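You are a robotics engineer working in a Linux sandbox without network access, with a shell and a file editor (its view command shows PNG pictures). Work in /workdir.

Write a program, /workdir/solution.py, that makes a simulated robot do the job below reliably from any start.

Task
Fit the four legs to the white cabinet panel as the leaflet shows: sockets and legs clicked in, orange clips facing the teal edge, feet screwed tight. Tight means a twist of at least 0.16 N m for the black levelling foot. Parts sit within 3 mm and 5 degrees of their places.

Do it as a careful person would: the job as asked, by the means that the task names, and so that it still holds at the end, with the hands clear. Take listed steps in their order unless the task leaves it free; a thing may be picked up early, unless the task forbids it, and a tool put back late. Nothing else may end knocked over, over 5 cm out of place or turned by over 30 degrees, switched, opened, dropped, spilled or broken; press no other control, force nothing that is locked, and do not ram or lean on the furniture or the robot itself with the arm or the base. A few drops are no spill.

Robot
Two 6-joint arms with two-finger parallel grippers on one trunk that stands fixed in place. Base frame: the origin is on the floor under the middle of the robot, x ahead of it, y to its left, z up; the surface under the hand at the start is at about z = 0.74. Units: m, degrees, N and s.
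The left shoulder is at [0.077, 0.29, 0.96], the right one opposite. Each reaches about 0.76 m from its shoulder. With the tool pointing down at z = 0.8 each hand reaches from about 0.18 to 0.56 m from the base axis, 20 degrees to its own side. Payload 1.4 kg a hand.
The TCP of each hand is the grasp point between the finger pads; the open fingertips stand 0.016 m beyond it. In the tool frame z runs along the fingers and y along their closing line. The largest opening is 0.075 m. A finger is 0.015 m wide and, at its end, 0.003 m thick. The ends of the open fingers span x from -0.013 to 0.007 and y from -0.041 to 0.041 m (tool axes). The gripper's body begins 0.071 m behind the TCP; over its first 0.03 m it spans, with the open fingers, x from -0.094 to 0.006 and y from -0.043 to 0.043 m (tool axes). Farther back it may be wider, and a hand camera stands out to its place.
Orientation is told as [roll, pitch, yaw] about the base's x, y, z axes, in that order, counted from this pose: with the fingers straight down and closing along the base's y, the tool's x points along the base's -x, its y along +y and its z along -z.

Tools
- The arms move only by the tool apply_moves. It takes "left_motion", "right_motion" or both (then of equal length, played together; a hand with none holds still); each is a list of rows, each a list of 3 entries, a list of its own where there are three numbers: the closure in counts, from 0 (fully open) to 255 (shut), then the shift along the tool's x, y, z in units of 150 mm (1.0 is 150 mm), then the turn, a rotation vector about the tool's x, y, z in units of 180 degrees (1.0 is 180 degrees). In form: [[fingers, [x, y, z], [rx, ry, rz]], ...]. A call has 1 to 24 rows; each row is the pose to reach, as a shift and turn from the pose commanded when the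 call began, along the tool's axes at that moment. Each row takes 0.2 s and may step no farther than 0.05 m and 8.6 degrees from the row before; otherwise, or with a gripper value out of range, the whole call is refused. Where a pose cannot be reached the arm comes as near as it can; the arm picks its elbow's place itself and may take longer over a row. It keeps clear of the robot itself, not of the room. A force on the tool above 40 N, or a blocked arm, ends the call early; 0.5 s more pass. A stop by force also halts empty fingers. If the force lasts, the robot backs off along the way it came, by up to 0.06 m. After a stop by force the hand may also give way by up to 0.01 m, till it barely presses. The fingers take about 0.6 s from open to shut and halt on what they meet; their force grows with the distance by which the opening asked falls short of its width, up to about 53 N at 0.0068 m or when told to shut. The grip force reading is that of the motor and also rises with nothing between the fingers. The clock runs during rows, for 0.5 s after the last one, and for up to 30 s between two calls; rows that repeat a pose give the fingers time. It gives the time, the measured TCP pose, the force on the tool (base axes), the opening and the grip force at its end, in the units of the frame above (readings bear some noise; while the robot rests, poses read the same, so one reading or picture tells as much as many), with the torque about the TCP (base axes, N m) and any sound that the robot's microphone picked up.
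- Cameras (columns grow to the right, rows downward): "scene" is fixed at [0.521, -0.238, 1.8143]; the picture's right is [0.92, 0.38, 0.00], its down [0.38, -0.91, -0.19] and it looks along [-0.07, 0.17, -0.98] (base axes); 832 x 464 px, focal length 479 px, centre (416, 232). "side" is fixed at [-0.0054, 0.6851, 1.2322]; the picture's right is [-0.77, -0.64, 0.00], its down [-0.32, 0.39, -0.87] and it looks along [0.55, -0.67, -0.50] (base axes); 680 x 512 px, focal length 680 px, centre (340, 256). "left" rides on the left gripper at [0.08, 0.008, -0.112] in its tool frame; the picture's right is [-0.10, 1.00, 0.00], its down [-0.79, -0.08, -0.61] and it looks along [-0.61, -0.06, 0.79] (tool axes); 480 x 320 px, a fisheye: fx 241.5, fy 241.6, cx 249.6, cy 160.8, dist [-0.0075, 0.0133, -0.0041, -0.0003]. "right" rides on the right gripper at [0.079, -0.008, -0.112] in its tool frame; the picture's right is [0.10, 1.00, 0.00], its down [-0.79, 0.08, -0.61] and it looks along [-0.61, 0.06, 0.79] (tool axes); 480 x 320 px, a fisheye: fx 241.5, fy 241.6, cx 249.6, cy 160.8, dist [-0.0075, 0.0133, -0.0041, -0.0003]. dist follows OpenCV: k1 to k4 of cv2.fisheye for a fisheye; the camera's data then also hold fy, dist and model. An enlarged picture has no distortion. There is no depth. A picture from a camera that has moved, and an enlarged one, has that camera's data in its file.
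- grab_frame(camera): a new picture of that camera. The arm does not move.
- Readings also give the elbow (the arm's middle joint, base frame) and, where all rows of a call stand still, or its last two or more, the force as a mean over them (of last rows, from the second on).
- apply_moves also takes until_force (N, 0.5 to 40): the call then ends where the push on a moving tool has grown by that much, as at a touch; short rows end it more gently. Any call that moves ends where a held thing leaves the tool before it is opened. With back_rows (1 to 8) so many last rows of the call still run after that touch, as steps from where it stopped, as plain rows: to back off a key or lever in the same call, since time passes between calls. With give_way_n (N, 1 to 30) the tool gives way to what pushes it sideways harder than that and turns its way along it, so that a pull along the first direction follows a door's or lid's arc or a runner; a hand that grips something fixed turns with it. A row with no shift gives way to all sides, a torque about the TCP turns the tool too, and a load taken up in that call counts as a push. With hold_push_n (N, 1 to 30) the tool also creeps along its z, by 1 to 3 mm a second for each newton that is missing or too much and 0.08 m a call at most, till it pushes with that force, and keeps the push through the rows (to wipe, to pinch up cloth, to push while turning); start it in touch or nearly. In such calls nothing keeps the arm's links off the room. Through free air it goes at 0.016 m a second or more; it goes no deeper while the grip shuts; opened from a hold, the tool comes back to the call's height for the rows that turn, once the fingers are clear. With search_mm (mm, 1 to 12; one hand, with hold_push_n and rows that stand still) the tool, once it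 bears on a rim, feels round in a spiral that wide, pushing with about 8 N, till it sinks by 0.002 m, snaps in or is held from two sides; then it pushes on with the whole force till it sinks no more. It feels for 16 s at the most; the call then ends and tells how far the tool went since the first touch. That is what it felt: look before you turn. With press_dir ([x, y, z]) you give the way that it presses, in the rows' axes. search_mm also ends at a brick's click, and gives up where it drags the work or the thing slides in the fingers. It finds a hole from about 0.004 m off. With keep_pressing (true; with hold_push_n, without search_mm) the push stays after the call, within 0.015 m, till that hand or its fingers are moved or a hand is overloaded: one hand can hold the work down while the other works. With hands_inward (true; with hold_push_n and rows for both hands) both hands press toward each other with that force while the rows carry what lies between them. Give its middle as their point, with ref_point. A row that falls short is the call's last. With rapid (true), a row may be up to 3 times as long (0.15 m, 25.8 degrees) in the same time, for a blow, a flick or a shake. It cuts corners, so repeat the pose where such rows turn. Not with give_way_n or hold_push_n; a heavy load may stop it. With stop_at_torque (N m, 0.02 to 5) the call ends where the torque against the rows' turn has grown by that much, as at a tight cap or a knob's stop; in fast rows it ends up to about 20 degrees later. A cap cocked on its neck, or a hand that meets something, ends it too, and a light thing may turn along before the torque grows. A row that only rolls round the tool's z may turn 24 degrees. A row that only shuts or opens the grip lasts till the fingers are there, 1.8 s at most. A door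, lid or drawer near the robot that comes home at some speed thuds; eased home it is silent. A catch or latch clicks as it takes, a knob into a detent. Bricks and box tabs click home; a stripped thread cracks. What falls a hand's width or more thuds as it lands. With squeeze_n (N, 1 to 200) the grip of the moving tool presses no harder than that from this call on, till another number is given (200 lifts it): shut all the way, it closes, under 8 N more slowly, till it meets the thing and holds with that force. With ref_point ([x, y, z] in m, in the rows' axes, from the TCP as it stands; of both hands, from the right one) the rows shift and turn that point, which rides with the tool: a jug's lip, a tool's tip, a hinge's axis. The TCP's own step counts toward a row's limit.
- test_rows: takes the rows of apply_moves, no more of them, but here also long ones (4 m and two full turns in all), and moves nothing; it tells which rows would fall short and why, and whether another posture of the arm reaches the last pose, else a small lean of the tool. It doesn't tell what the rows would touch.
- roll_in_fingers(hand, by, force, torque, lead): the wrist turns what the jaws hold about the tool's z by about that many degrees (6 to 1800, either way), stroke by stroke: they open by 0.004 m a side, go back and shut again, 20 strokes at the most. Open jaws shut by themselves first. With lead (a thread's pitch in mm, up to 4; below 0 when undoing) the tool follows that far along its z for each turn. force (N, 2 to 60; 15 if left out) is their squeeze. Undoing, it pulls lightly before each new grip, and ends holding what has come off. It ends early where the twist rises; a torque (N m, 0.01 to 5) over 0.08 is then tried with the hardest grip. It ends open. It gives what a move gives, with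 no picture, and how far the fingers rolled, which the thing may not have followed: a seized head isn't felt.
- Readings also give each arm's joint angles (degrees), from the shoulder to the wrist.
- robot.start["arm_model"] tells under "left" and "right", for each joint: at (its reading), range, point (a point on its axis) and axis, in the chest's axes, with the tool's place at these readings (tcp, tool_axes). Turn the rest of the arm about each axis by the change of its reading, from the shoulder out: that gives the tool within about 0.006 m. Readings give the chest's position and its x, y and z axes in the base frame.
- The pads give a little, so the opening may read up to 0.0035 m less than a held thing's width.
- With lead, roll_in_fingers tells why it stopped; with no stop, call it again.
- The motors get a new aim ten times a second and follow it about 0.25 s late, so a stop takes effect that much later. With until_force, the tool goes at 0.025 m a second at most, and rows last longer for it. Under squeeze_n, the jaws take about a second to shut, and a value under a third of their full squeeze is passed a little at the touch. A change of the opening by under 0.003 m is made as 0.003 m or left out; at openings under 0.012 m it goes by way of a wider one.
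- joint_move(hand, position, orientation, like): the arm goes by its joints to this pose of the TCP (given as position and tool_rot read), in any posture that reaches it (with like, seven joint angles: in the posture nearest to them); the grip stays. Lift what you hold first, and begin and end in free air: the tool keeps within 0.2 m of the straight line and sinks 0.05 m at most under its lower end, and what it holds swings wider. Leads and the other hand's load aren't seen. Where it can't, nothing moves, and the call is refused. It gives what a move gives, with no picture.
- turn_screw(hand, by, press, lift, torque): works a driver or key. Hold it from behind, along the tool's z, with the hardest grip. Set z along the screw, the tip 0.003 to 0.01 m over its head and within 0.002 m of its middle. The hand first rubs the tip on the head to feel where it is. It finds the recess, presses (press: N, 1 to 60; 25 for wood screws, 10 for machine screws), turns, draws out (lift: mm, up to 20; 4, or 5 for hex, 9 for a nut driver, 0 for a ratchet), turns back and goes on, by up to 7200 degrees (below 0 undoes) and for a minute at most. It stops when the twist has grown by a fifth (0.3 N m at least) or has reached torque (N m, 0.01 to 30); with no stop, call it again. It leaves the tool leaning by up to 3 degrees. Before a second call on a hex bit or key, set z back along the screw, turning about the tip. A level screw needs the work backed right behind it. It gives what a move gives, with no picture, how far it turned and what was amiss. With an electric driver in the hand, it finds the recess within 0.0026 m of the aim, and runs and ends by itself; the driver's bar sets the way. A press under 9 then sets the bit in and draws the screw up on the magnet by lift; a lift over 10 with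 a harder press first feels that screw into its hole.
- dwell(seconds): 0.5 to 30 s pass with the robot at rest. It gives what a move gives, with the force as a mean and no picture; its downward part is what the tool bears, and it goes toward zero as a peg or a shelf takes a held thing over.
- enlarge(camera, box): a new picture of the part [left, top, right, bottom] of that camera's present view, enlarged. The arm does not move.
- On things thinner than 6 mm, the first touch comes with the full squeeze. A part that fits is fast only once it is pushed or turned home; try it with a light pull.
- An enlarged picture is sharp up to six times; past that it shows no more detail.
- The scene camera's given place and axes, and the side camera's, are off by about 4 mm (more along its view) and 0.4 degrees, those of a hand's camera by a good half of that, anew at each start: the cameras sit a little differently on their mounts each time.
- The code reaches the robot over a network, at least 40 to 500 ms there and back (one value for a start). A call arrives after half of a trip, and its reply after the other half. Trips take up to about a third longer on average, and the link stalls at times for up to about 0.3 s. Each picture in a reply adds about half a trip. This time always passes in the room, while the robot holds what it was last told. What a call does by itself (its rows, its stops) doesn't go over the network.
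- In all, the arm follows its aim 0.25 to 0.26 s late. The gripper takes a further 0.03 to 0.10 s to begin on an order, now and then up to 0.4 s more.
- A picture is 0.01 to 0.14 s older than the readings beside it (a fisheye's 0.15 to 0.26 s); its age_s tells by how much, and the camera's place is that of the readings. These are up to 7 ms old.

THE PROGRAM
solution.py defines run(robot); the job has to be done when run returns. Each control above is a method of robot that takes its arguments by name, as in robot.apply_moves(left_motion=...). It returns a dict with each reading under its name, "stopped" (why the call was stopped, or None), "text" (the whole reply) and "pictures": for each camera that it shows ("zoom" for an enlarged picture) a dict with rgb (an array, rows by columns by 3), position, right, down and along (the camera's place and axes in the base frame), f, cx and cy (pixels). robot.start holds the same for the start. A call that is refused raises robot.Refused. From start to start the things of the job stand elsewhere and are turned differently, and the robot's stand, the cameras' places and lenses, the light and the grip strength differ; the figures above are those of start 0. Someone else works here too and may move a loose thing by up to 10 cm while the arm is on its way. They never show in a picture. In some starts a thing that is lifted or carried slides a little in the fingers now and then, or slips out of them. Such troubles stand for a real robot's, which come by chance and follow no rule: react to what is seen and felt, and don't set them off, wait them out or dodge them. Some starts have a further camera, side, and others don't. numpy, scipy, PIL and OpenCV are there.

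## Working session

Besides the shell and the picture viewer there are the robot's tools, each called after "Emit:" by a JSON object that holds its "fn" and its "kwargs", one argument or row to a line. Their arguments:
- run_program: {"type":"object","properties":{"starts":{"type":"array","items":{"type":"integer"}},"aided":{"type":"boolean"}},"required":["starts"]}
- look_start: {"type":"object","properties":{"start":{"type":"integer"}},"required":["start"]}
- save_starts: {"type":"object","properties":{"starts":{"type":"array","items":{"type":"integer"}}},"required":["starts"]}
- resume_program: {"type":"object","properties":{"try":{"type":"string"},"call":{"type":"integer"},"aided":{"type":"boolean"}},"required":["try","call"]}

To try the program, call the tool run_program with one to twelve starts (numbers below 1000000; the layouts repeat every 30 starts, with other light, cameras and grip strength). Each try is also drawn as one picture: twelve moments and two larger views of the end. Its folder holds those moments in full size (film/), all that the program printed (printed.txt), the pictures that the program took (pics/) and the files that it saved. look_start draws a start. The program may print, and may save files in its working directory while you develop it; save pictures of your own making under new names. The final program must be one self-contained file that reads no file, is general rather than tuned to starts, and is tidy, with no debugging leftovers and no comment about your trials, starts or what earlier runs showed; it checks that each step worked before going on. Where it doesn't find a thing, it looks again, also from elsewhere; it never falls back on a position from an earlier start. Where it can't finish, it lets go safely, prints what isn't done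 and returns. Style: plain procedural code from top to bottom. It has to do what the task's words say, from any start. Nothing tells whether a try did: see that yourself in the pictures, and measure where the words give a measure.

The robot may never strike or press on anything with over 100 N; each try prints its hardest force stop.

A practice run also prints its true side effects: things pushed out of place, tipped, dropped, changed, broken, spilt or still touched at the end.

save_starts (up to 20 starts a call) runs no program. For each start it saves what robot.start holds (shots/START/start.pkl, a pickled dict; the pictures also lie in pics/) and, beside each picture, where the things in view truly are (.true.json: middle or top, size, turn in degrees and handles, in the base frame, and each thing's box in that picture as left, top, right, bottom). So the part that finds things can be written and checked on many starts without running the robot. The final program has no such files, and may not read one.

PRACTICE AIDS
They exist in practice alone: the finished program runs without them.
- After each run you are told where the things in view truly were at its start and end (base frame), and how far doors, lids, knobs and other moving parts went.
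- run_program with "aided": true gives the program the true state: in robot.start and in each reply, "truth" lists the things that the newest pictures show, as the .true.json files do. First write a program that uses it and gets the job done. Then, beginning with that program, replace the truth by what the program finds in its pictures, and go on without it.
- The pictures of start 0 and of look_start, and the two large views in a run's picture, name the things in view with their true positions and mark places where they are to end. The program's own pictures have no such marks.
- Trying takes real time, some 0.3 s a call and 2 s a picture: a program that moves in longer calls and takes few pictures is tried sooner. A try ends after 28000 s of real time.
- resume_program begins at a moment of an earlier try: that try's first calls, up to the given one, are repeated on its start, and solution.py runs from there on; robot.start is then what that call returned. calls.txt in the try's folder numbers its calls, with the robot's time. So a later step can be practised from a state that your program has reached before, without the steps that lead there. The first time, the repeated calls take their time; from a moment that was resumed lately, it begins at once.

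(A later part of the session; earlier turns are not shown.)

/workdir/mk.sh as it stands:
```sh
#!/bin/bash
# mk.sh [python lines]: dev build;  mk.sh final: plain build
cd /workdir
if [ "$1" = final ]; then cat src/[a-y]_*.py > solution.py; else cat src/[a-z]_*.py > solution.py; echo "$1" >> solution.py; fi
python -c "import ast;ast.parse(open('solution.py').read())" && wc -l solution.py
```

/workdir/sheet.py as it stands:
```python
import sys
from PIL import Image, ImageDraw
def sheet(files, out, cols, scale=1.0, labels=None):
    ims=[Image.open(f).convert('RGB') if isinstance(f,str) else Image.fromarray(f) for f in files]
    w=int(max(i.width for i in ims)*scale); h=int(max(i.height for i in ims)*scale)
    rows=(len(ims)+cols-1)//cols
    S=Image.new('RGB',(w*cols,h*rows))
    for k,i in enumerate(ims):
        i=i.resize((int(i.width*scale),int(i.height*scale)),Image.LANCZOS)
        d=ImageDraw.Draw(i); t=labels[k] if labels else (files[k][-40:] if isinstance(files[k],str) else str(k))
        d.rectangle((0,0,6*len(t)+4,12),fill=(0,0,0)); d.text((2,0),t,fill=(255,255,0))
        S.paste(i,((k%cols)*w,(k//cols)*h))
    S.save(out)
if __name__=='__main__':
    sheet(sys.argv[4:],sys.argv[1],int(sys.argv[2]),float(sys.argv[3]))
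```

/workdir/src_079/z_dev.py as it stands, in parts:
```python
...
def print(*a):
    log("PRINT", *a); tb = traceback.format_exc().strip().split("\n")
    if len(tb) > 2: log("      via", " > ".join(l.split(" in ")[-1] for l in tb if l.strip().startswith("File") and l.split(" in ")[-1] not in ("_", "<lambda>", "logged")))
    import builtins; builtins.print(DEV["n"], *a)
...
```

View /workdir/o.png

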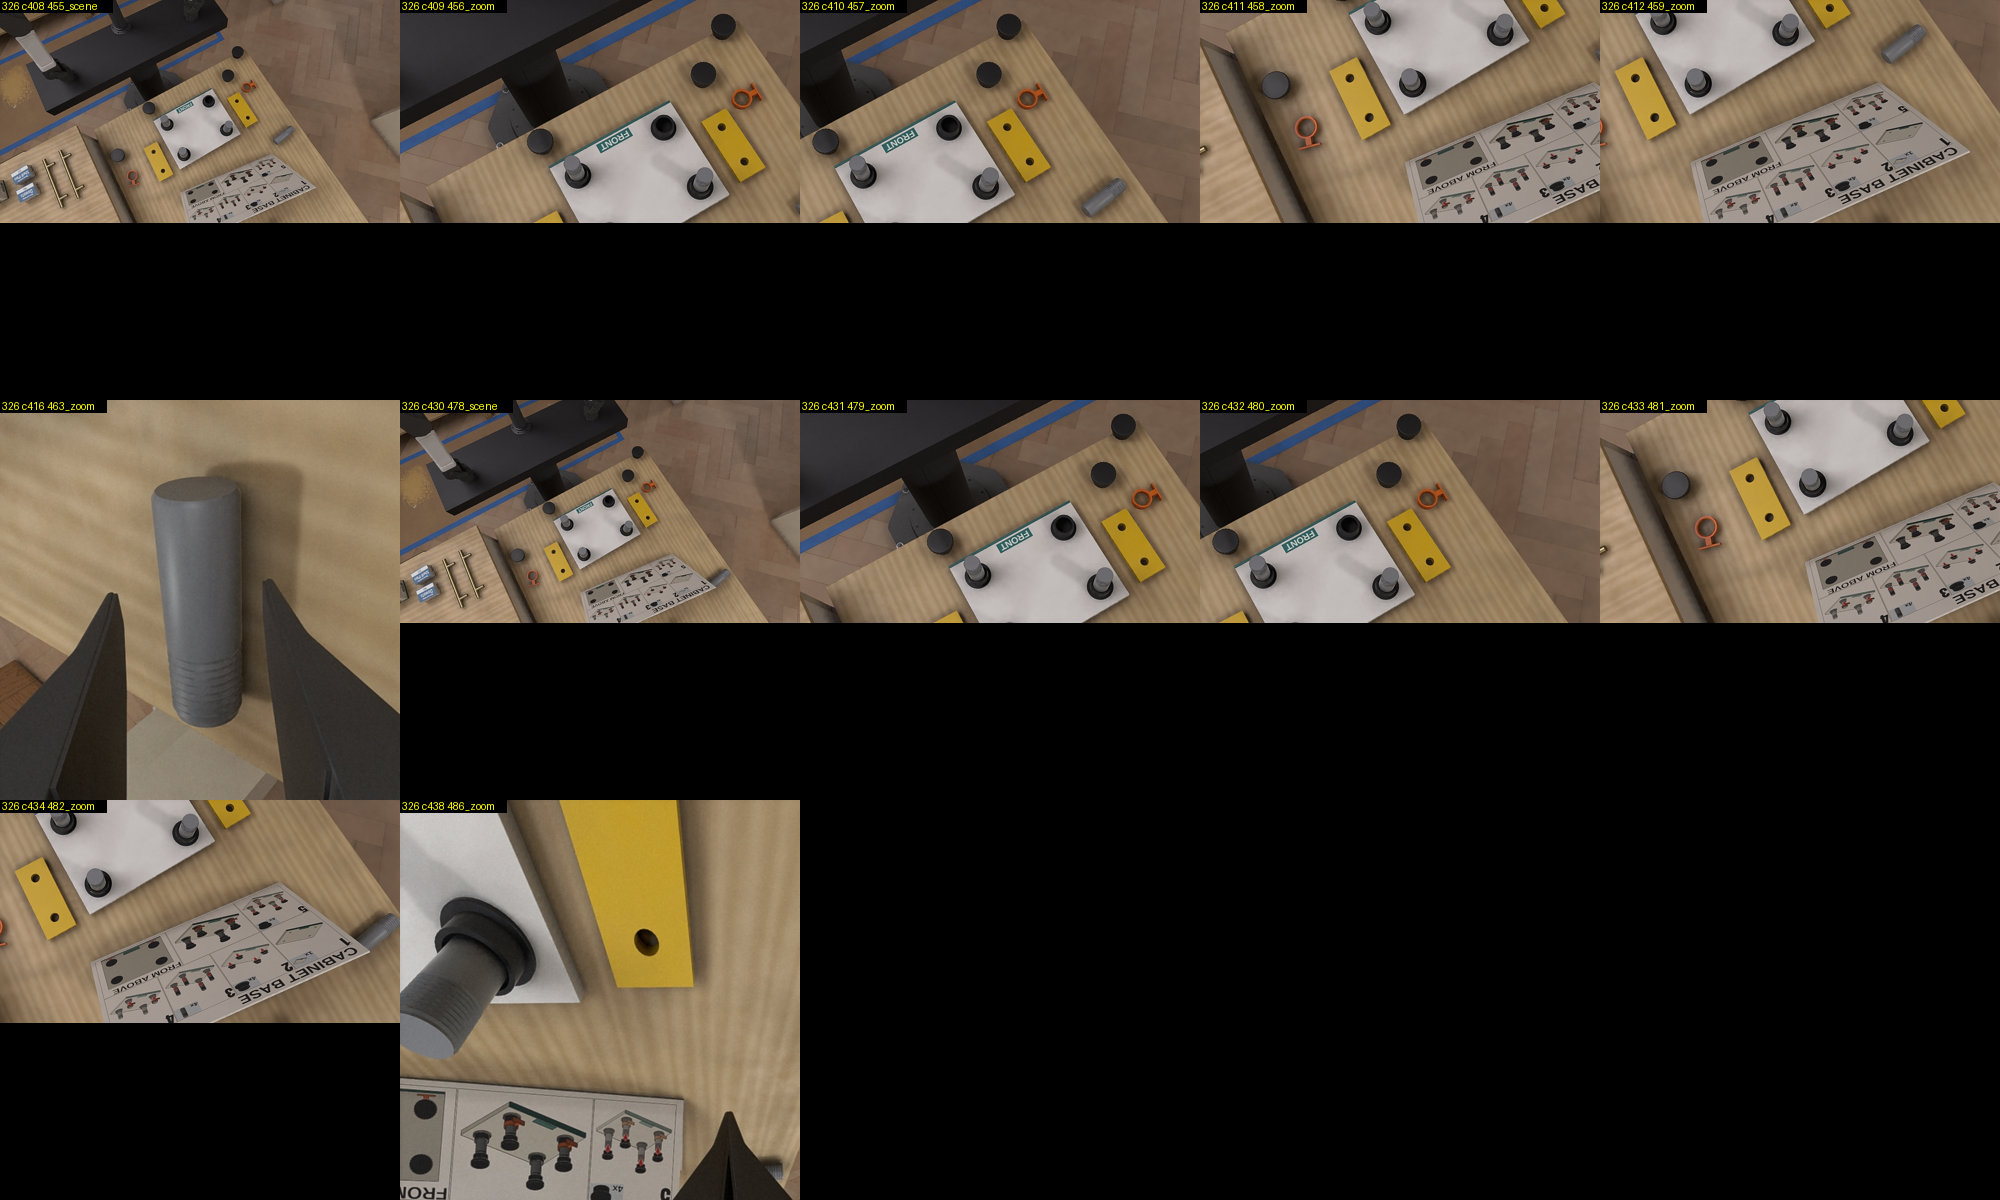

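```bash
cd /workdir && python - <<'E'
import re,glob
from sheet import sheet
from PIL import Image
import numpy as np
run='079_start329'
calls=[int(l.split()[0]) for l in open('runs/%s/calls.txt'%run) if l.split()[3] in('enlarge','grab_frame')]
fs=[f for f in sorted(glob.glob('runs/%s/pics/*.png'%run),key=lambda p:int(re.findall(r'/(\d+)_',p)[-1])) if ('zoom' in f or 'scene' in f) and '/000_' not in f]
out=[];lab=[]
for k,f in zip(calls,fs):
    if k in (3,322,325,330,334,337,341,350,357,367,370,408,411,428,431,438,453,456,460,463,479,482):
        i=Image.open(f).convert('RGB'); i.thumbnail((400,300)); out.append(np.array(i)); lab.append('c%d %s'%(k,f.split('/')[-1][:-4]))
sheet(out,'o.png',5,1.0,lab)
print([k for k in calls if 320<k<485])
E
sed -n 334,368p runs/079_start329/calls.txt | awk '{printf "%s %s %s; ",$1,$2,$4}'; cat x_261.py; cat src/z_dev.py
```

```text
[322, 323, 324, 325, 326, 330, 334, 335, 336, 337, 338, 341, 350, 357, 367, 368, 369, 370, 371, 375, 381, 385, 386, 387, 388, 399, 408, 409, 410, 411, 412, 413, 414, 415, 416, 417, 418, 419, 420, 421, 422, 423, 424, 425, 426, 427, 428, 429, 430, 431, 432, 438, 453, 454, 455, 456, 457, 460, 463, 479, 480, 481, 482, 483]
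334 681.2 grab_frame; 335 683.5 enlarge; 336 683.8 enlarge; 337 684.2 enlarge; 338 684.5 enlarge; 339 704.1 apply_moves; 340 705.4 dwell; 341 705.5 enlarge; 342 708.7 apply_moves; 343 710.4 apply_moves; 344 712.1 apply_moves; 345 713.8 apply_moves; 346 715.5 apply_moves; 347 717.1 apply_moves; 348 719.9 apply_moves; 349 721.1 dwell; 350 721.3 enlarge; 351 724.0 apply_moves; 352 725.7 apply_moves; 353 727.4 apply_moves; 354 729.5 apply_moves; 355 737.6 apply_moves; 356 738.8 dwell; 357 739.0 enlarge; 358 741.2 apply_moves; 359 742.9 apply_moves; 360 744.6 apply_moves; 361 746.5 apply_moves; 362 747.5 joint_move; 363 748.6 apply_moves; 364 750.2 apply_moves; 365 755.5 apply_moves; 366 756.4 joint_move; 367 756.6 grab_frame; 368 758.9 enlarge; def script():
    h = "right"; part = [p for p in JOB["loose"] if p["kind"] == "socket"][0]
    def show(tag):
        v = hand_view(h, outline(part), 30); hide(v, []); v["plain"] = False
        s = match(v, "socket", middle("socket", part["pose"]), 0.014, [part["pose"]]); g = inverse(tool_pose(h)) @ s["pose"]
        print(tag, f"share {s['share']:.2f}", "at", middle("socket", s["pose"]) * 1000, s["pose"][:2, 2] / DEG, "in tool", carry(g, (0, 0, 0.0305)) * 1000, "tool", tool_pose(h)[:3, 3] * 1000, "q", read_angles(h)[1:4] / DEG, near_truth("socket", np.array([0.73, -0.3, 0.76]))["centre"])
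        keep(v, "x", [s]); part["pose"] = s["pose"]
    show("hover")
    tools, costs = grips("socket")
    tools = part["pose"] @ tools; d, a = apart(tool_pose(h) @ shift(z=HOVER), tools); i = np.unravel_index(np.argmin(a + 5 * d), a.shape); tool = tools[i]
    steer(h, shift(-0.06, 0, 0.005) @ tool, 0.002)
    for x in (-60, -45, -30, -20, -12, -6, 0, 3, 6, 9):
        try:
            steer(h, shift(x / 1000, 0, 0.005) @ tool, 0.002); show(x)
        except Setback as e: print(x, e)
DEV.update(resume="/workdir/runs/072_start261/z_0176_at.pkl", script=script, verbose=1)


# ================================================================ development only
import pickle, time, os, traceback
from PIL import Image
DEV = {"n": 0, "truth": {}, "t0": time.time()}
NAMES = {'socket': 'black leg socket', 'leg': 'grey cabinet leg', 'clip': 'orange plinth clip', 'foot': 'black levelling foot', 'panel': 'white cabinet panel'}
np.set_printoptions(precision=1, suppress=True, linewidth=200)
def log(*a):
    open("log.txt", "a").write(f"{DEV['n']} " + " ".join(str(x) for x in a) + "\n")
def hook(name):
    def deco(f):
        old = globals()[name]
        globals()[name] = lambda *a, **k: f(old, *a, **k)
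    return deco
@hook("ask")
def _(old, control, **k):
    r = old(control, **k); DEV["n"] += 1
    if control == "dwell" and k["seconds"] > 0.6: log("   dwell")
    if "truth" in r and r.get("pictures"): DEV["truth"] = r["truth"]
    extra = [f"{a}: {v}" for a, v in r.items() if not a.startswith(('left_', 'right_', 'chest', 'time', 'text', 'truth', 'pictures', 'stopped', 'stops', 'taken')) and 'joints allow' not in a and 'times; it' not in a]
    if extra or r.get("stopped"): log("   !", r.get("stopped") or "", extra or "")
    return r
def near_truth(kind, point):
    T = [t for t in DEV["truth"] if t["name"] == NAMES[kind]]
    return min(T, key=lambda t: length(np.array(t["centre"]) - point)) if T else None
def centre_of(part):
    return middle(part["kind"], part["pose"]) if part["kind"] != "clip" else carry(part["pose"], (0.009, 0, 0.008))
def versus(part):
    t = near_truth(part["kind"], centre_of(part))
    if not t: return ""
    return f"err{(centre_of(part) - t['centre'] - DEV.get('off', 0)) * 1000} tilt {tilt_of(part['pose']):.0f}/{t.get('tilt')}" + (
        f" head {wrap(heading(part['pose']) - (t['yaw'] - 90) * DEG) / DEG:.1f}" if part["kind"] == "clip" else "")
def keep(view, name, things):
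    im = np.ascontiguousarray(view["rgb"].astype(np.uint8))
    if "open" in view: im[view["open"] < 0.5, 2] = 160
    for t in things:
        if t["kind"] in HEIGHT:
            for p in visible_edges(view, t["kind"], t["pose"], 0.002)[1]: cv2.circle(im, (int(p[0]), int(p[1])), 1, (0, 255, 0), -1)
    Image.fromarray(im).save(f"z_{DEV['n']:04d}_{name}.jpg", quality=88)
    if name != "survey":
        v = {k: x for k, x in view.items() if k not in ("grey", "panel", "clip")}; v["rgb"] = v["rgb"].astype(np.uint8); v["open"] = v["open"].astype(np.uint8)
        pickle.dump((v, things, DEV["truth"], state()), open(f"z_{DEV['n']:04d}_{name}.pkl", "wb"))
def state():
    return {"JOB": {k: v for k, v in JOB.items() if k not in ("robot", "readings")}, "ARM": ARM, "off": DEV.get("off", 0), "n": DEV["n"],
            "readings": {k: v for k, v in JOB["readings"].items() if k not in ("pictures", "truth", "text")}}
@hook("hand_view")
def _(old, *a):
    DEV["view"] = old(*a)
    if DEV.get("calibrating"): DEV["calibrating"].append((dict(DEV["view"], rgb=DEV["view"]["rgb"].astype(np.uint8)), pickle.loads(pickle.dumps(state())), DEV["truth"]))
    return DEV["view"]
@hook("sharp_scene")
def _(old, *a):
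    DEV["whole_truth"] = DEV["truth"]; DEV["view"] = old(*a); return DEV["view"]
@hook("fit")
def _(old, *a):
    r = old(*a); DEV.setdefault("fits", []).append(r); return r
@hook("survey")
def _(old):
    old(); DEV["truth"] = DEV["whole_truth"]; pickle.dump((DEV["truth"], state()), open(f"s_{DEV['n']:04d}.pkl", "wb"))
    t = near_truth("panel", 0)
    if t: DEV["off"] = (carry(JOB["panel"]["pose"], (0.003, 0, 0)) - t["centre"]) * (1, 1, 0)
    log("survey", "".join(sorted(p["kind"][0] for p in JOB["loose"])), "panel", JOB["panel"]["pose"][:2, 3] * 1000, round(heading(JOB["panel"]["pose"]) / DEG, 1), "off", DEV.get("off", 0) * 1000)
    keep(DEV["view"], "survey", JOB["loose"] + JOB["fitted"] + [JOB["panel"]])
@hook("solve_errors")
def _(old, hand, sights):
    r = old(hand, sights); DEV["cal"] = r; return r
@hook("calibrate")
def _(old, hand):
    DEV["calibrating"] = [hand]
    try: old(hand)
    finally: log("calibrate", hand, DEV.get("cal", 0) * 1000); pickle.dump(DEV.pop("calibrating"), open(f"cal_{DEV['n']:04d}.pkl", "wb"))
@hook("match")
def _(old, *a):
    DEV["match"] = old(*a); return DEV["match"]
@hook("look_at")
def _(old, hand, part):
    before = dict(part)
    try: old(hand, part)
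    finally:
        m = DEV["match"]; log("  look_at", f"share {m['share']:.2f} found {m['outline']:.0f} moved", (centre_of(m) - centre_of(before)) * 1000, f"{np.arccos(np.clip(m['pose'][:3,2]@before['pose'][:3,2],-1,1))/DEG:.0f}deg", versus(m)); keep(DEV["view"], "at", [m])
@hook("look_in_hand")
def _(old, hand, *a):
    before = held_part(hand); DEV["fits"] = []; r = old(hand, *a); m = min(DEV["fits"], key=lambda f: np.abs(f["pose"] - held_part(hand)["pose"]).sum()); R = tool_pose(hand)[:3, :3]
    log("  in_hand", f"share {m['share']:.2f} found {m['outline']:.0f} moved", R.T @ (centre_of(m) - centre_of(before)) * 1000, R.T @ vector_of(m["pose"] @ inverse(before["pose"]))[3:] / DEG, versus(m))
    if len(DEV["fits"]) > 300:
        w = max(DEV["fits"][45:405], key=lambda f: f["merit"]); log("     wide", f"{w['share']:.2f} {w['outline']} m{w['merit']:.0f} swing {np.arccos(w['pose'][:3,2]@before['pose'][:3,2])/DEG:.0f} near m{max(f['merit'] for f in DEV['fits'][:45]):.0f} m{DEV['fits'][405]['merit'] if len(DEV['fits']) > 405 else 0:.0f}")
    keep(DEV["view"], "hand", [m]); return r
@hook("look_at_hole")
def _(old, hand, hole, *a):
    DEV["fits"] = []
    try: return old(hand, hole, *a)
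    finally:
        if len(DEV["fits"]) > 1 and DEV["fits"][1]["kind"] == "panel": log("  narrow", DEV["fits"].pop(0)["outline"])
        m = DEV["fits"][0]; d = carry(m["pose"], HOLES[hole]) - carry(JOB["panel"]["pose"], HOLES[hole])
        log("  at_hole", f"share {m['share']:.2f} found {m['outline']:.0f} moved", d * 1000, vector_of(m["pose"] @ inverse(JOB["panel"]["pose"]))[3:] / DEG,
            *[f"| {p['kind']} {p['share']:.2f} {p['outline']:.0f} top {(carry(inverse(m['pose']), carry(p['pose'], HEIGHT[p['kind']] * UP)) - HOLES[hole] - (SEAT[p['kind']] + HEIGHT[p['kind']]) * UP) * 1000} tilt {tilt_of(inverse(m['pose']) @ p['pose']):.1f}" for p in DEV["fits"][1:]])
        keep(DEV["view"], "hole", DEV["fits"][1:] + [m])
@hook("choose")
def _(old, kind, hole):
    p = old(kind, hole)
    if not p: return p
    log(" plan", p["hand"], f"{p['cost']:.1f}", middle(kind, p["part"]["pose"]) * 1000, f"tilt {tilt_of(p['part']['pose']):.0f}", f"drag {p['stroke'][:2]*1000} top {p['fingertip'] is not None} tool tilt {np.arccos(-p['tool'][2,2])/DEG:.0f}" if "stroke" in p else f"stage {p['spot']['pose'][:2,3]*1000}" if "spot" in p else ""); return p
@hook("steer")
def _(old, hand, tool, *a):
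    n = DEV["n"]; old(hand, tool, *a)
    if DEV.get("verbose"): log("    steer", DEV["n"] - n, (tool_pose(hand)[:3, 3] - tool[:3, 3]) * 1000, f"{apart(tool_pose(hand), tool)[1] / DEG:.1f}deg lag", (ARM[hand]["aim"] - read_angles(hand)) / DEG)
@hook("set_fingers")
def _(old, hand, gap):
    n = DEV["n"]; old(hand, gap)
    if gap == 0 and DEV["n"] > n and gap_of(hand) > 0.002 and not DEV.get("screwing"): log("  shut", gap_of(hand), f"tilt {np.arccos(-tool_pose(hand)[2,2])/DEG:.0f}")
@hook("enters")
def _(old, hand, tool):
    r = old(hand, tool); log("  enters", r, (tool_pose(hand)[:3, 3] - tool[:3, 3]) * 1000, f"tilt {np.arccos(-tool[2,2])/DEG:.0f}"); return r
@hook("sinks")
def _(old, hand, tool, snaps):
    r = old(hand, tool, snaps); log("  sinks", r, (tool_pose(hand)[:3, 3] - tool[:3, 3]) * 1000); return r
@hook("look_at_clip")
def _(old, hand, clip):
    DEV["fits"] = []
    try: return old(hand, clip)
    finally:
        if len(DEV["fits"]) > 1 and DEV["fits"][1]["kind"] == "panel": DEV["fits"].pop(0)
        m = max(DEV["fits"][1:] or DEV["fits"], key=lambda f: f["merit"]); P = DEV["fits"][0]
        log("  at_clip", f"panel {P['share']:.2f} {P['outline']} clip {m['share']:.2f} {m['outline']} askew {heading(inverse(P['pose']) @ m['pose']) / DEG:.1f}", (carry(inverse(P["pose"]), m["pose"][:3, 3]) - HOLES[clip["hole"]]) * 1000, versus(m))
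        keep(DEV["view"], "clip", [m, P])
@hook("parts_in")
def _(old, view, known):
    r = old(view, known)
    if "on_camera" in view: log("  search", [(p["kind"], (middle(p["kind"], p["pose"]) * 1000).round().tolist(), round(p["share"], 2)) for p in r]); keep(view, "search", r)
    return r
@hook("pushing")
def _(old, hand, tool, forces, *a):
    log("   push", max(forces), (tool_pose(hand)[:3, 3] - DEV.get("press", tool)[:3, 3]) * 1000); return old(hand, tool, forces, *a)
@hook("press")
def _(old, hand, tool, *a):
    DEV["press"] = tool
    try: return old(hand, tool, *a)
    finally: DEV.pop("press"); log("   pressed", (tool_pose(hand)[:3, 3] - tool[:3, 3]) * 1000, f"tilt {np.arccos(-tool[2,2])/DEG:.0f}")
@hook("drive")
def _(old, hand, *a, **k):
    start = tool_pose(hand); r = old(hand, *a, **k)
    if "stop_at_torque" in k: log("   stroke", f"{-vector_of(tool_pose(hand) @ inverse(start))[5] / DEG:.0f}", "z", round(tool_pose(hand)[2, 3] * 1000, 1), "T", reading(hand, "torque")[2], "F", reading(hand, "wrist_force"))
    return r
@hook("screw_tight")
def _(old, foot):
    DEV["screwing"] = True
    try: old(foot)
    finally: DEV["screwing"] = False; log("  turned", round(foot.get("turned", 0) / DEG))
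@hook("persist")
def _(old, step, *a):
    def logged(*a):
        log("STEP", a, "t", round(time.time() - DEV["t0"]))
        pickle.dump(state(), open(f"state_{DEV['n']:04d}.pkl", "wb"))
        if DEV["n"] >= DEV.get("stop", 1e9): raise KeyboardInterrupt
        step(*a)
    return old(logged, *a)
def print(*a):
    log("PRINT", *a); tb = traceback.format_exc().strip().split("\n")
    if len(tb) > 2: log("      via", " > ".join(l.split(" in ")[-1] for l in tb if l.strip().startswith("File") and l.split(" in ")[-1] not in ("_", "<lambda>", "logged")))
    import builtins; builtins.print(DEV["n"], *a)
@hook("run")
def _(old, robot):
    try:
        if not DEV.get("resume") and "script" in DEV:
            begin(robot); persist(calibrate_arms); survey(); return DEV["script"]()
        if not DEV.get("resume"): return old(robot)
        S = pickle.load(open(DEV["resume"], "rb")); S = S[-1] if isinstance(S, tuple) else S; JOB.update(S["JOB"], robot=robot, readings=S["readings"]); ARM.update(S["ARM"]); [a["held"].setdefault("like", a["held"]["kind"]) for a in ARM.values() if a["held"]]; [(p.setdefault("presses", 0), p.setdefault("turned", 0.0)) for p in JOB["fitted"]]; DEV.update(off=S["off"], n=S["n"])
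        if DEV.get("survey"): survey()
        if "script" in DEV: return DEV["script"]()
        todo = [s for s in fitting_order() if not any((p["kind"], p["hole"]) == s and p.get("fast") for p in JOB["fitted"])]
        while todo and persist(fit_part, *todo[0]): todo.pop(0)
        if not todo: persist(check_clips)
        persist(leave)
    except KeyboardInterrupt: pass
    finally: log("END t", round(time.time() - DEV["t0"]))
@hook("stays_in")
def _(old, hand, tool, rim, snaps):
    d = (tool_pose(hand)[:3, 3] - rim[:3, 3]) * 1000; r = old(hand, tool, rim, snaps); log("  stays_in", r, d); return r
@hook("comes_free")
def _(old, hand, tool):
    r = old(hand, tool); log("  comes_free", r, (tool_pose(hand)[:3, 3] - tool[:3, 3]) * 1000); return r
```

View /workdir/o.png

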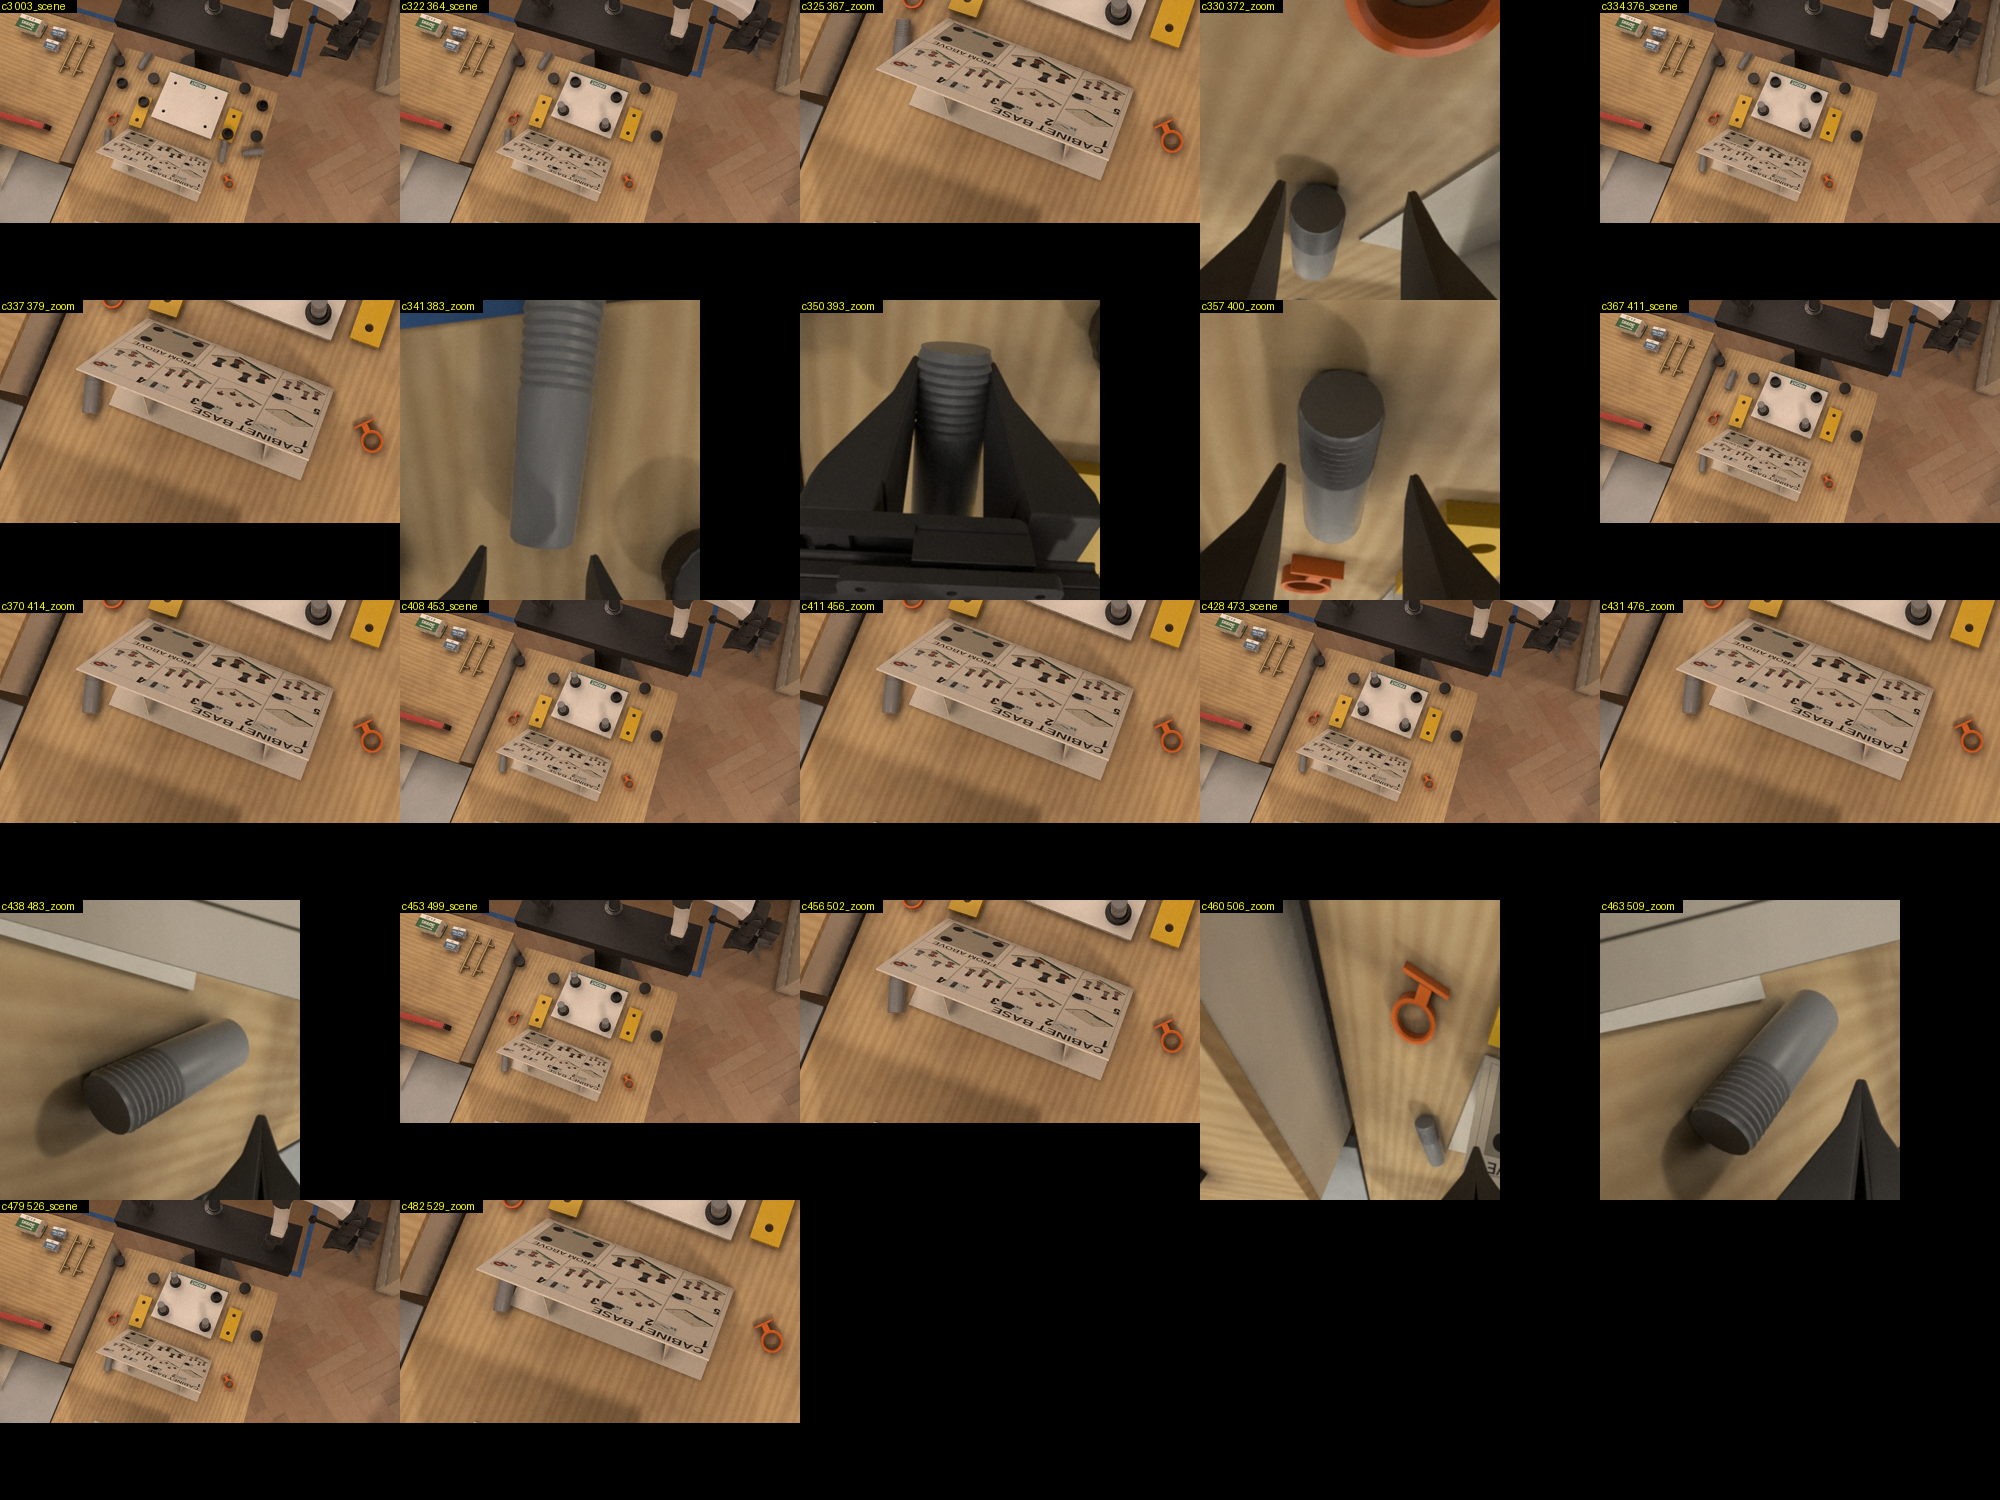

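```bash
cd /workdir && ./mk.sh 'DEV.update(stop=425, verbose=1)' && cat lg.sh offl.py t9.py
```

```text
2390 solution.py
#!/bin/bash
# lg.sh run [from] [to]
grep -v "   push\|dwell" /workdir/runs/$1/log.txt | awk -v a=${2:-0} -v b=${3:-99999} '$1>=a && $1<=b' | sed 's/the commanded pose is now the measured one//; s/  */ /g; s/\[ /[/g' | cut -c1-170
import pickle,glob,sys,time
from sheet import sheet
for f in sorted(glob.glob('/workdir/src/[a-y]_*.py')): exec(open(f).read())
np.set_printoptions(precision=4,suppress=True,linewidth=150)
def big(v): return dict({k:x for k,x in v.items() if k not in('grey','panel','clip','open')},rgb=v['rgb'].astype(np.float32))
def draw(view,things,im=None,col=(0,255,0),sc=1):
    im=np.ascontiguousarray(view['rgb'].astype(np.uint8)) if im is None else im
    for t in things:
        if t['kind'] in HEIGHT or t['kind']=='panel':
            for p in visible_edges(view,t['kind'],t['pose'],0.003)[1]*sc: cv2.circle(im,(int(p[0]),int(p[1])),0,col,-1)
            if t['kind']=='leg': p=project(view,carry(t['pose'],(0,0,0.085)))*sc; cv2.circle(im,(int(p[0]),int(p[1])),3,(255,0,0),-1)
        elif t['kind'] in BOXES:
            cv2.polylines(im,[(project(view,carry(t['pose'],top_corners(t['kind'])))*sc).astype(np.int32)],True,(0,255,255),1)
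    return im
KIND={'socket':'black leg socket','leg':'grey cabinet leg','clip':'orange plinth clip','foot':'black levelling foot'}
def mosaic(D):
    whole=big(D['whole']); zoom=D['tiles'][0]['f']/whole['f']
    view = {"rgb": cv2.resize(whole["rgb"], None, fx=zoom, fy=zoom), "pose": whole["pose"], "f": whole["f"] * zoom, "centre": whole["centre"] * zoom, "hidden": []}
    for t in D['tiles']: paste(view,big(t))
    return view
def true_of(T,part):
    c=middle(part['kind'],part['pose']) if part['kind']!='clip' else carry(part['pose'],(0.009,0,0.008))
    t=min([t for t in T if t['name'] in KIND.values()],key=lambda t:length(np.array(t['centre'])-c))
    return t,c-t['centre']
exec(open('/workdir/offl.py').read())
np.set_printoptions(precision=1)
def load(f):
    v,things,T,S=pickle.load(open(f,'rb')); JOB.update(S['JOB'],readings=S['readings']); ARM.update(S['ARM']); v=dict(big(v),open=v['open'].astype(np.float32)); return v,things,T,S
if __name__=='__main__':
  for f,hole,H in (('025_start0/z_0069',0,(530,75)),('025_start0/z_0111',0,(530,75)),('025_start0/z_0230',0,(530,75)),('025_start0/z_0268',1,(530,-135)),('020_start0/z_0145',2,(380,75)),('020_start0/z_0246',3,(380,-135))):
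    v,things,T,S=load(f'runs/{f}_hole.pkl'); hand=[h for h in HANDS if ARM[h]['held']][0]
    part=held_part(hand); hide(v,[]); r=fit(v,'socket',part['pose'],(0.01,0.01,0.01,0.2,0.2,0.2),(0.003,0.002,0.001,0.001))
    t,_=true_of(T,part); true=np.array(t['centre'])*1000-(*H,758); c=middle('socket',r['pose']); ray=unit(c-v['pose'][:3,3])
    hide(v,[part]+JOB['loose']+JOB['fitted']); p=fit(v,'panel',things[-1]['pose'],(0.02,0.02,0.02,0.1,0.1,0.1),(0.003,0.002,0.001,0.001))
    h0=carry(things[-1]['pose'],HOLES[hole]); h1=carry(p['pose'],HOLES[hole])
    print(f,'ray',ray,'same pic vs hand pic',(c-middle('socket',part['pose']))*1000,'rel err',(c-h0)*1000-true,'free panel',(h1-h0)*1000, vector_of(p['pose']@inverse(JOB['panel']['pose']))[3:]/DEG)
```

Emit:
{"fn": "run_program", "kwargs": {
  "starts": [326,329],
  "aided": true
}}

```text
start 326: the program ran to its end; ended at 900 s after 473 calls; force stops 0; side effects: none; picture: runs/080_start326/film.png
truly, at the start (base frame, m): white cabinet panel middle [0.502, 0.07, 0.749], turned -90.0 degrees; orange plinth clip middle [0.456, 0.372, 0.748], turned 177.0 degrees; orange plinth clip middle [0.555, -0.265, 0.748], turned 74.0 degrees; black leg socket middle [0.558, 0.429, 0.76], turned -20.0 degrees; grey cabinet leg middle [0.333, 0.151, 0.756], turned 137.0 degrees; black levelling foot middle [0.367, 0.315, 0.757], turned 162.0 degrees; black leg socket middle [0.504, -0.141, 0.764], turned -92.0 degrees; grey cabinet leg middle [0.652, -0.193, 0.756], turned 97.0 degrees; black levelling foot middle [0.325, -0.069, 0.757], turned 92.0 degrees; black leg socket middle [0.657, 0.309, 0.76], turned -177.0 degrees; grey cabinet leg middle [0.723, 0.377, 0.756], turned 7.0 degrees; black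 levelling foot middle [0.288, 0.419, 0.757], turned -139.0 degrees; black leg socket middle [0.594, -0.144, 0.764], turned -92.0 degrees; grey cabinet leg middle [0.41, -0.157, 0.756], turned 147.0 degrees; black levelling foot middle [0.444, -0.276, 0.757], turned -42.0 degrees; shelf pin box middle [0.374, -0.568, 0.903], turned -86.0 degrees
truly, at the end (base frame, m): white cabinet panel middle [0.505, 0.065, 0.749], turned -88.0 degrees; orange plinth clip middle [0.456, 0.372, 0.748], turned 177.0 degrees; orange plinth clip middle [0.555, -0.265, 0.748], turned 74.0 degrees; black leg socket middle [0.58, 0.173, 0.766], turned -28.0 degrees; grey cabinet leg middle [0.587, -0.037, 0.813], turned 142.0 degrees; black levelling foot middle [0.367, 0.315, 0.757], turned 162.0 degrees; black leg socket middle [0.437, -0.042, 0.766], turned -98.0 degrees; grey cabinet leg middle [0.437, -0.042, 0.813], turned -109.0 degrees; black levelling foot middle [0.325, -0.069, 0.757], turned 92.0 degrees; black leg socket middle [0.43, 0.168, 0.766], turned -130.0 degrees; grey cabinet leg middle [0.43, 0.168, 0.813], turned -66.0 degrees; black levelling foot middle [0.288, 0.419, 0.757], turned -139.0 degrees; black leg socket middle [0.587, -0.037, 0.766], turned -30.0 degrees; grey cabinet leg middle [0.58, 0.173, 0.813], turned -104.0 degrees; black levelling foot middle [0.444, -0.276, 0.757], turned -42.0 degrees; shelf pin box middle [0.374, -0.568, 0.903], turned -86.0 degrees

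start 329: the program ran to its end; ended at 944 s after 469 calls; force stops 0; side effects: none; picture: runs/080_start329/film.png
truly, at the start (base frame, m): white cabinet panel middle [0.42, 0.031, 0.749], turned -93.0 degrees; orange plinth clip middle [0.714, 0.306, 0.748], turned -48.0 degrees; orange plinth clip middle [0.596, -0.291, 0.748], turned -104.0 degrees; black leg socket middle [0.324, 0.36, 0.76], turned 122.0 degrees; grey cabinet leg middle [0.591, 0.244, 0.756], turned -85.0 degrees; black levelling foot middle [0.477, 0.37, 0.757], turned -1.0 degrees; black leg socket middle [0.48, -0.182, 0.764], turned -90.0 degrees; grey cabinet leg middle [0.277, -0.252, 0.756], turned -11.0 degrees; black levelling foot middle [0.355, -0.175, 0.757], turned -75.0 degrees; black leg socket middle [0.505, 0.241, 0.764], turned -93.0 degrees; grey cabinet leg middle [0.55, 0.375, 0.756], turned 24.0 degrees; black levelling foot middle [0.269, 0.257, 0.757], turned 48.0 degrees; black leg socket middle [0.422, -0.314, 0.76], turned 50.0 degrees; grey cabinet leg middle [0.703, -0.277, 0.756], turned -73.0 degrees; black levelling foot middle [0.321, -0.366, 0.757], turned -12.0 degrees; socket rack middle [0.46, 0.243, 0.748], turned -93.0 degrees
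truly, at the end (base frame, m): white cabinet panel middle [0.419, 0.031, 0.749], turned -93.0 degrees; orange plinth clip middle [0.714, 0.306, 0.748], turned -48.0 degrees; orange plinth clip middle [0.564, -0.297, 0.748], turned -102.0 degrees; black leg socket middle [0.353, 0.14, 0.766], turned 49.0 degrees; grey cabinet leg middle [0.491, -0.078, 0.813], turned -164.0 degrees; black levelling foot middle [0.477, 0.37, 0.757], turned -1.0 degrees; black leg socket middle [0.491, -0.078, 0.766], turned -63.0 degrees; grey cabinet leg middle [0.342, -0.07, 0.813], turned -45.0 degrees; black levelling foot middle [0.355, -0.175, 0.757], turned -75.0 degrees; black leg socket middle [0.503, 0.132, 0.766], turned -72.0 degrees; grey cabinet leg middle [0.503, 0.132, 0.813], turned 132.0 degrees; black levelling foot middle [0.269, 0.257, 0.757], turned 48.0 degrees; black leg socket middle [0.342, -0.07, 0.766], turned 154.0 degrees; grey cabinet leg middle [0.662, -0.227, 0.756], turned -91.0 degrees; black levelling foot middle [0.321, -0.366, 0.757], turned -12.0 degrees; shelf pin box middle [0.324, -0.618, 0.903], turned -86.0 degrees
230 Setback: the right arm stopped: stopped in row 5 (right hand): the held thing left the tool; the commanded pose is now the measured one.
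462 Setback: no leg can be reached.
```

```bash
cd /workdir && ./lg.sh 080_start326 | grep -n "plan\|calib" | head -20; ./lg.sh 080_start326 395 440
```

```text
3:39 calibrate left [0.9 0.1 0.5 0.5 0.4 0.3 0.5 0.4 0.6 0.9]
4:73 calibrate right [0.5 0.9 0.5 0.3 0.5 1.2 0.7 0.4 0.7 0.7]
7:80 plan right 0.9 [589.4 -135. 765.3] tilt 2 
25:119 plan left 0.6 [555. 437.9 760.4] tilt 2 
43:151 plan right 0.3 [499.5 -132.1 765. ] tilt 2 
61:185 plan left 0.6 [654. 316.6 760.8] tilt 2 
79:216 plan left 1.3 [329.2 161.3 755.6] tilt 91 
102:271 plan left 4.2 [405.7 -147.7 755.3] tilt 89 
125:319 plan right 6.1 [646.7 -184.8 754.9] tilt 93 stage [344.6 -195.4]
136:342 plan right 1.3 [380. -160. 756.] tilt 90 
157:384 plan left 9.3 [720.7 384.8 755.2] tilt 93 stage [560. 450.]
169:410 plan left 1.2 [560. 400. 756.] tilt 90 
397 steer 5 [1. 0. 1.9] 0.2deg lag [0. -0.2 0.5 -0.4 -0.3 0.2]
398 shut 0.029 tilt 38
400 steer 2 [-1.1 1. 0.1] 0.3deg lag [0. -1. 0.4 -0.7 0.2 -0.1]
401 steer 1 [-1. -1. -0.6] 0.3deg lag [0. -0.9 0.3 -0.9 0.2 -0.3]
405 in_hand share 1.00 found 89 moved [1.1 0.6 -2.4] [0. 3.1 0.8] err[3.4 -0.5 1.1] tilt 93/92
407 steer 2 [2.1 -1.1 0.1] 0.5deg lag [0.3 -0.4 -0.3 -0. -0.2 0.3]
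408 steer 1 [0.2 1.5 1.6] 0.4deg lag [0.1 0.7 -0.6 -0. -0.2 -0. ]
410 steer 1 [-0.2 -0.1 -2.1] 0.3deg lag [0.2 -0.7 0.4 0.4 -0.2 0.4]
410 plan left 1.2 [560. 400. 756.] tilt 90 
414 look_at share 0.85 found 154 moved [1.2 3.7 0.6] 0deg err[1.9 4.1 0.6] tilt 90/90
415 steer 1 [-0.6 0.3 -0.4] 0.4deg lag [0.2 0.3 0.4 -0.4 -0. 0.2]
416 steer 1 [-0.1 0.3 -0.6] 0.1deg lag [0.2 0.5 0. -0.1 0.2 0.1]
417 shut 0.0306 tilt 23
418 steer 1 [-1.1 0.6 -3. ] 0.2deg lag [-0.2 -0.5 -0.7 0.7 -0.2 -0.3]
419 steer 1 [-0.4 -0.5 0.6] 0.3deg lag [-0.2 -0.7 -0.1 0.1 -0.2 -0.4]
421 in_hand share 0.92 found 61 moved [-0.2 0. -0.3] [0. 0.1 0. ] err[2.6 1.8 0.8] tilt 90/90
421 wide 0.92 54 m22 swing 1 near m31 m27
426 in_hand share 0.93 found 61 moved [-1.1 -0.1 1.3] [0. -1. 0.] err[2.2 0.4 -2.1] tilt 2/1
426 wide 0.95 57 m27 swing 1 near m33 m30
428 narrow 8
428 at_hole share 1.00 found 60 moved [1. -1.2 0.1] [0.1 -0.1 -0.2] | socket 1.00 22 top [0.3 -0.8 0.1] tilt 0.4
429 ! ['the left forearm leant on something, up to 6 N: ']
430 ! ['the left forearm leant on something, up to 7 N: ']
431 ! ['the left forearm leant on something, up to 7 N: ']
431 steer 3 [0.2 -1. 1.6] 0.5deg lag [-0.4 1.5 0.5 0.4 -0. 0.1]
432 ! ['the left forearm leant on something, up to 11 N: ']
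433 ! ['the left forearm leant on something, up to 12 N: ']
434 ! ['the left forearm leant on something, up to 11 N: ']
435 ! ['the left forearm leant on something, up to 12 N: ']
436 ! ['the left forearm leant on something, up to 17 N: ']
436 enters True [-2.2 -0.7 -5.3] tilt 68
437 ! ['the left forearm leant on something, up to 16 N: ']
438 ! ['the left forearm leant on something, up to 16 N: ']
439 ! ['the left forearm leant on something, up to 17 N: ']
439 sinks False [5.8 -6.5 21.4]
439 stays_in False [5.8 -6.5 -1.6]
440 steer 1 [-0.4 1.8 -2.3] 0.4deg lag [-0.3 -0.6 0.1 0.5 -0.3 -0.1]
```

```bash
cd /workdir && ./lg.sh 080_start329 195 470 | grep -v "steer\|enters\|sinks\|pressed" | cut -c1-150
```

```text
196 in_hand share 0.98 found 66 moved [0. 0. 0.2] [0.1 -0.1 -0. ] err[0.6 0.7 1.6] tilt 0/0
197 at_hole share 1.00 found 54 moved [0.2 -0.2 0. ] [0. -0. -0.1]
202 ! ['heard: snap']
213 survey ccffffllll panel [422.3 27. ] 176.9 off [-0.7 -3.8 0. ]
213 STEP ('leg', 1) t 339
213 plan right 2.1 [702.4 -281.8 755.8] tilt 92 
218 look_at share 0.89 found 153 moved [-2.6 -1.4 2. ] 3deg err[-2.5 -2.4 1.8] tilt 89/90
223 shut 0.0309 tilt 37
228 in_hand share 0.85 found 65 moved [-3.5 -0.4 1.1] [-0.3 -1.2 -0.4] err[0.7 -3.5 1.9] tilt 90/90
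228 wide 0.86 58 m26 swing 1 near m31 m26
229 ! stopped in row 5 (right hand): the held thing left the tool; 
230 PRINT Setback: the right arm stopped: stopped in row 5 (right hand): the held thing left the tool; .
230 via persist > fit_part > insert > travel > follow_route > move
238 survey ccfffflll panel [422.3 27. ] 176.9 off [-0.7 -3.8 0. ]
238 STEP ('leg', 1) t 381
238 plan left 2.5 [589.4 239.2 755.9] tilt 89 
242 look_at share 0.76 found 151 moved [0.5 1.5 1. ] 1deg err[-0.4 0.5 0.9] tilt 89/90
246 shut 0.0309 tilt 29
249 in_hand share 1.00 found 63 moved [-1.2 -0.4 2.8] [0.2 -0.6 0.3] err[2.2 -1.3 -0.1] tilt 89/89
254 in_hand share 0.76 found 65 moved [-1.1 0.1 1.9] [-0.1 -0.9 -0.1] err[0.9 -1. -4.5] tilt 1/1
254 wide 0.83 57 m25 swing 1 near m24 m24
256 narrow 13
256 at_hole share 1.00 found 81 moved [-0.9 -0.5 -0.5] [0.1 -0. -0. ] | socket 1.00 25 top [0.3 0.2 -0.1] tilt 0.6
271 at_hole share 1.00 found 78 moved [0.2 -1.7 -0.1] [-0. 0. -0.1] | leg 0.90 152 top [2.1 1.5 3. ] tilt 2.4
278 ! ['heard: snap']
287 survey ccffffll panel [422. 27.1] 176.8 off [0. -3.7 0. ]
287 STEP ('leg', 0) t 465
287 plan left 5.1 [550. 370.5 754.9] tilt 90 stage [320. 290.]
290 look_at share 0.90 found 156 moved [0.4 2.3 -1.5] 1deg err[0.4 1.5 -2.6] tilt 91/90
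296 shut 0.0309 tilt 1
303 in_hand share 0.88 found 60 moved [-2.5 -0.3 0.8] [0. -0. -0.2] err[-0.8 -2.6 -3. ] tilt 90/89
303 wide 0.89 53 m21 swing 2 near m27 m24
307 plan left 1.2 [320. 340. 756.] tilt 90 
311 look_at share 0.96 found 139 moved [-5.7 2.2 -0.3] 2deg err[0.3 -0.1 -0.3] tilt 88/90
314 shut 0.0306 tilt 12
317 in_hand share 0.95 found 100 moved [1.6 -0.6 -1.2] [0.1 2. -0.3] err[0.3 0.2 0.2] tilt 90/90
322 in_hand share 0.92 found 99 moved [-0.2 0.4 -0.1] [-0. -0.1 0.2] err[-0.8 -1.3 -0.7] tilt 0/1
322 wide 0.81 105 m31 swing 6 near m46 m42
323 at_hole share 1.00 found 54 moved [-1.3 0.7 -0.5] [0.3 0.2 -0. ] | socket 0.95 88 top [0.7 -0.8 0.3] tilt 0.4
335 at_hole share 1.00 found 75 moved [-0.5 -0.3 0.3] [0.1 0.1 -0.1] | leg 0.83 154 top [1.1 -1. 1.9] tilt 0.8
339 ! ['heard: snap']
348 survey ccffffl panel [422. 27.2] 176.8 off [-0. -3.6 0. ]
348 STEP ('leg', 3) t 581
348 plan right 6.2 [276. -256. 755.3] tilt 90 stage [490. -280.]
352 look_at share 0.98 found 125 moved [-1.3 -0.8 -0.9] 1deg err[-2.2 -1.2 -1.7] tilt 90/90
358 shut 0.0309 tilt 0
363 in_hand share 1.00 found 84 moved [0.9 -0.7 -3.7] [-0. 1.3 -0. ] err[-2.9 -2.8 0.6] tilt 89/90
367 plan right 1.4 [440. -280. 756.] tilt 90 
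370 look_at share 0.77 found 139 moved [-3.5 3.5 2.8] 1deg err[-4.4 -1.8 2.8] tilt 89/90
373 shut 0.0303 tilt 29
376 in_hand share 0.96 found 62 moved [-1.4 -0.5 0.7] [-0.1 -0.9 -0.2] err[-2.5 -0.8 2.4] tilt 90/90
381 in_hand share 0.79 found 64 moved [-0.9 0.4 1.6] [-0. -0.8 -0.1] err[-3.2 -0.2 -2.7] tilt 1/1
381 wide 0.87 57 m22 swing 8 near m25 m22
383 narrow 4
383 at_hole share 1.00 found 109 moved [-2.3 -1. 1.3] [0.1 -0.1 -0.4] | socket 1.00 30 top [-0. -0. 0.] tilt 0.2
395 at_hole share 1.00 found 65 moved [0. -0. 0.3] [-0.2 0. 0. ] | leg 0.91 146 top [-2. 1.6 4. ] tilt 2.3
402 ! ['heard: snap']
412 survey ccffff panel [421.9 27.2] 176.8 off [-0.1 -3.7 0. ]
412 STEP ('leg', 2) t 693
415 search []
418 search []
424 search []
429 search [('foot', [298.0, -107.0, 766.0], np.float64(0.74))]
434 search []
439 search []
444 search []
447 search []
450 search []
453 search []
456 search []
462 search []
462 PRINT Setback: no leg can be reached.
462 via persist > fit_part
469 survey ccffff panel [421.9 27.2] 176.8 off [-0.1 -3.7 0. ]
469 STEP ('leg', 2) t 797
469 END t 797
```

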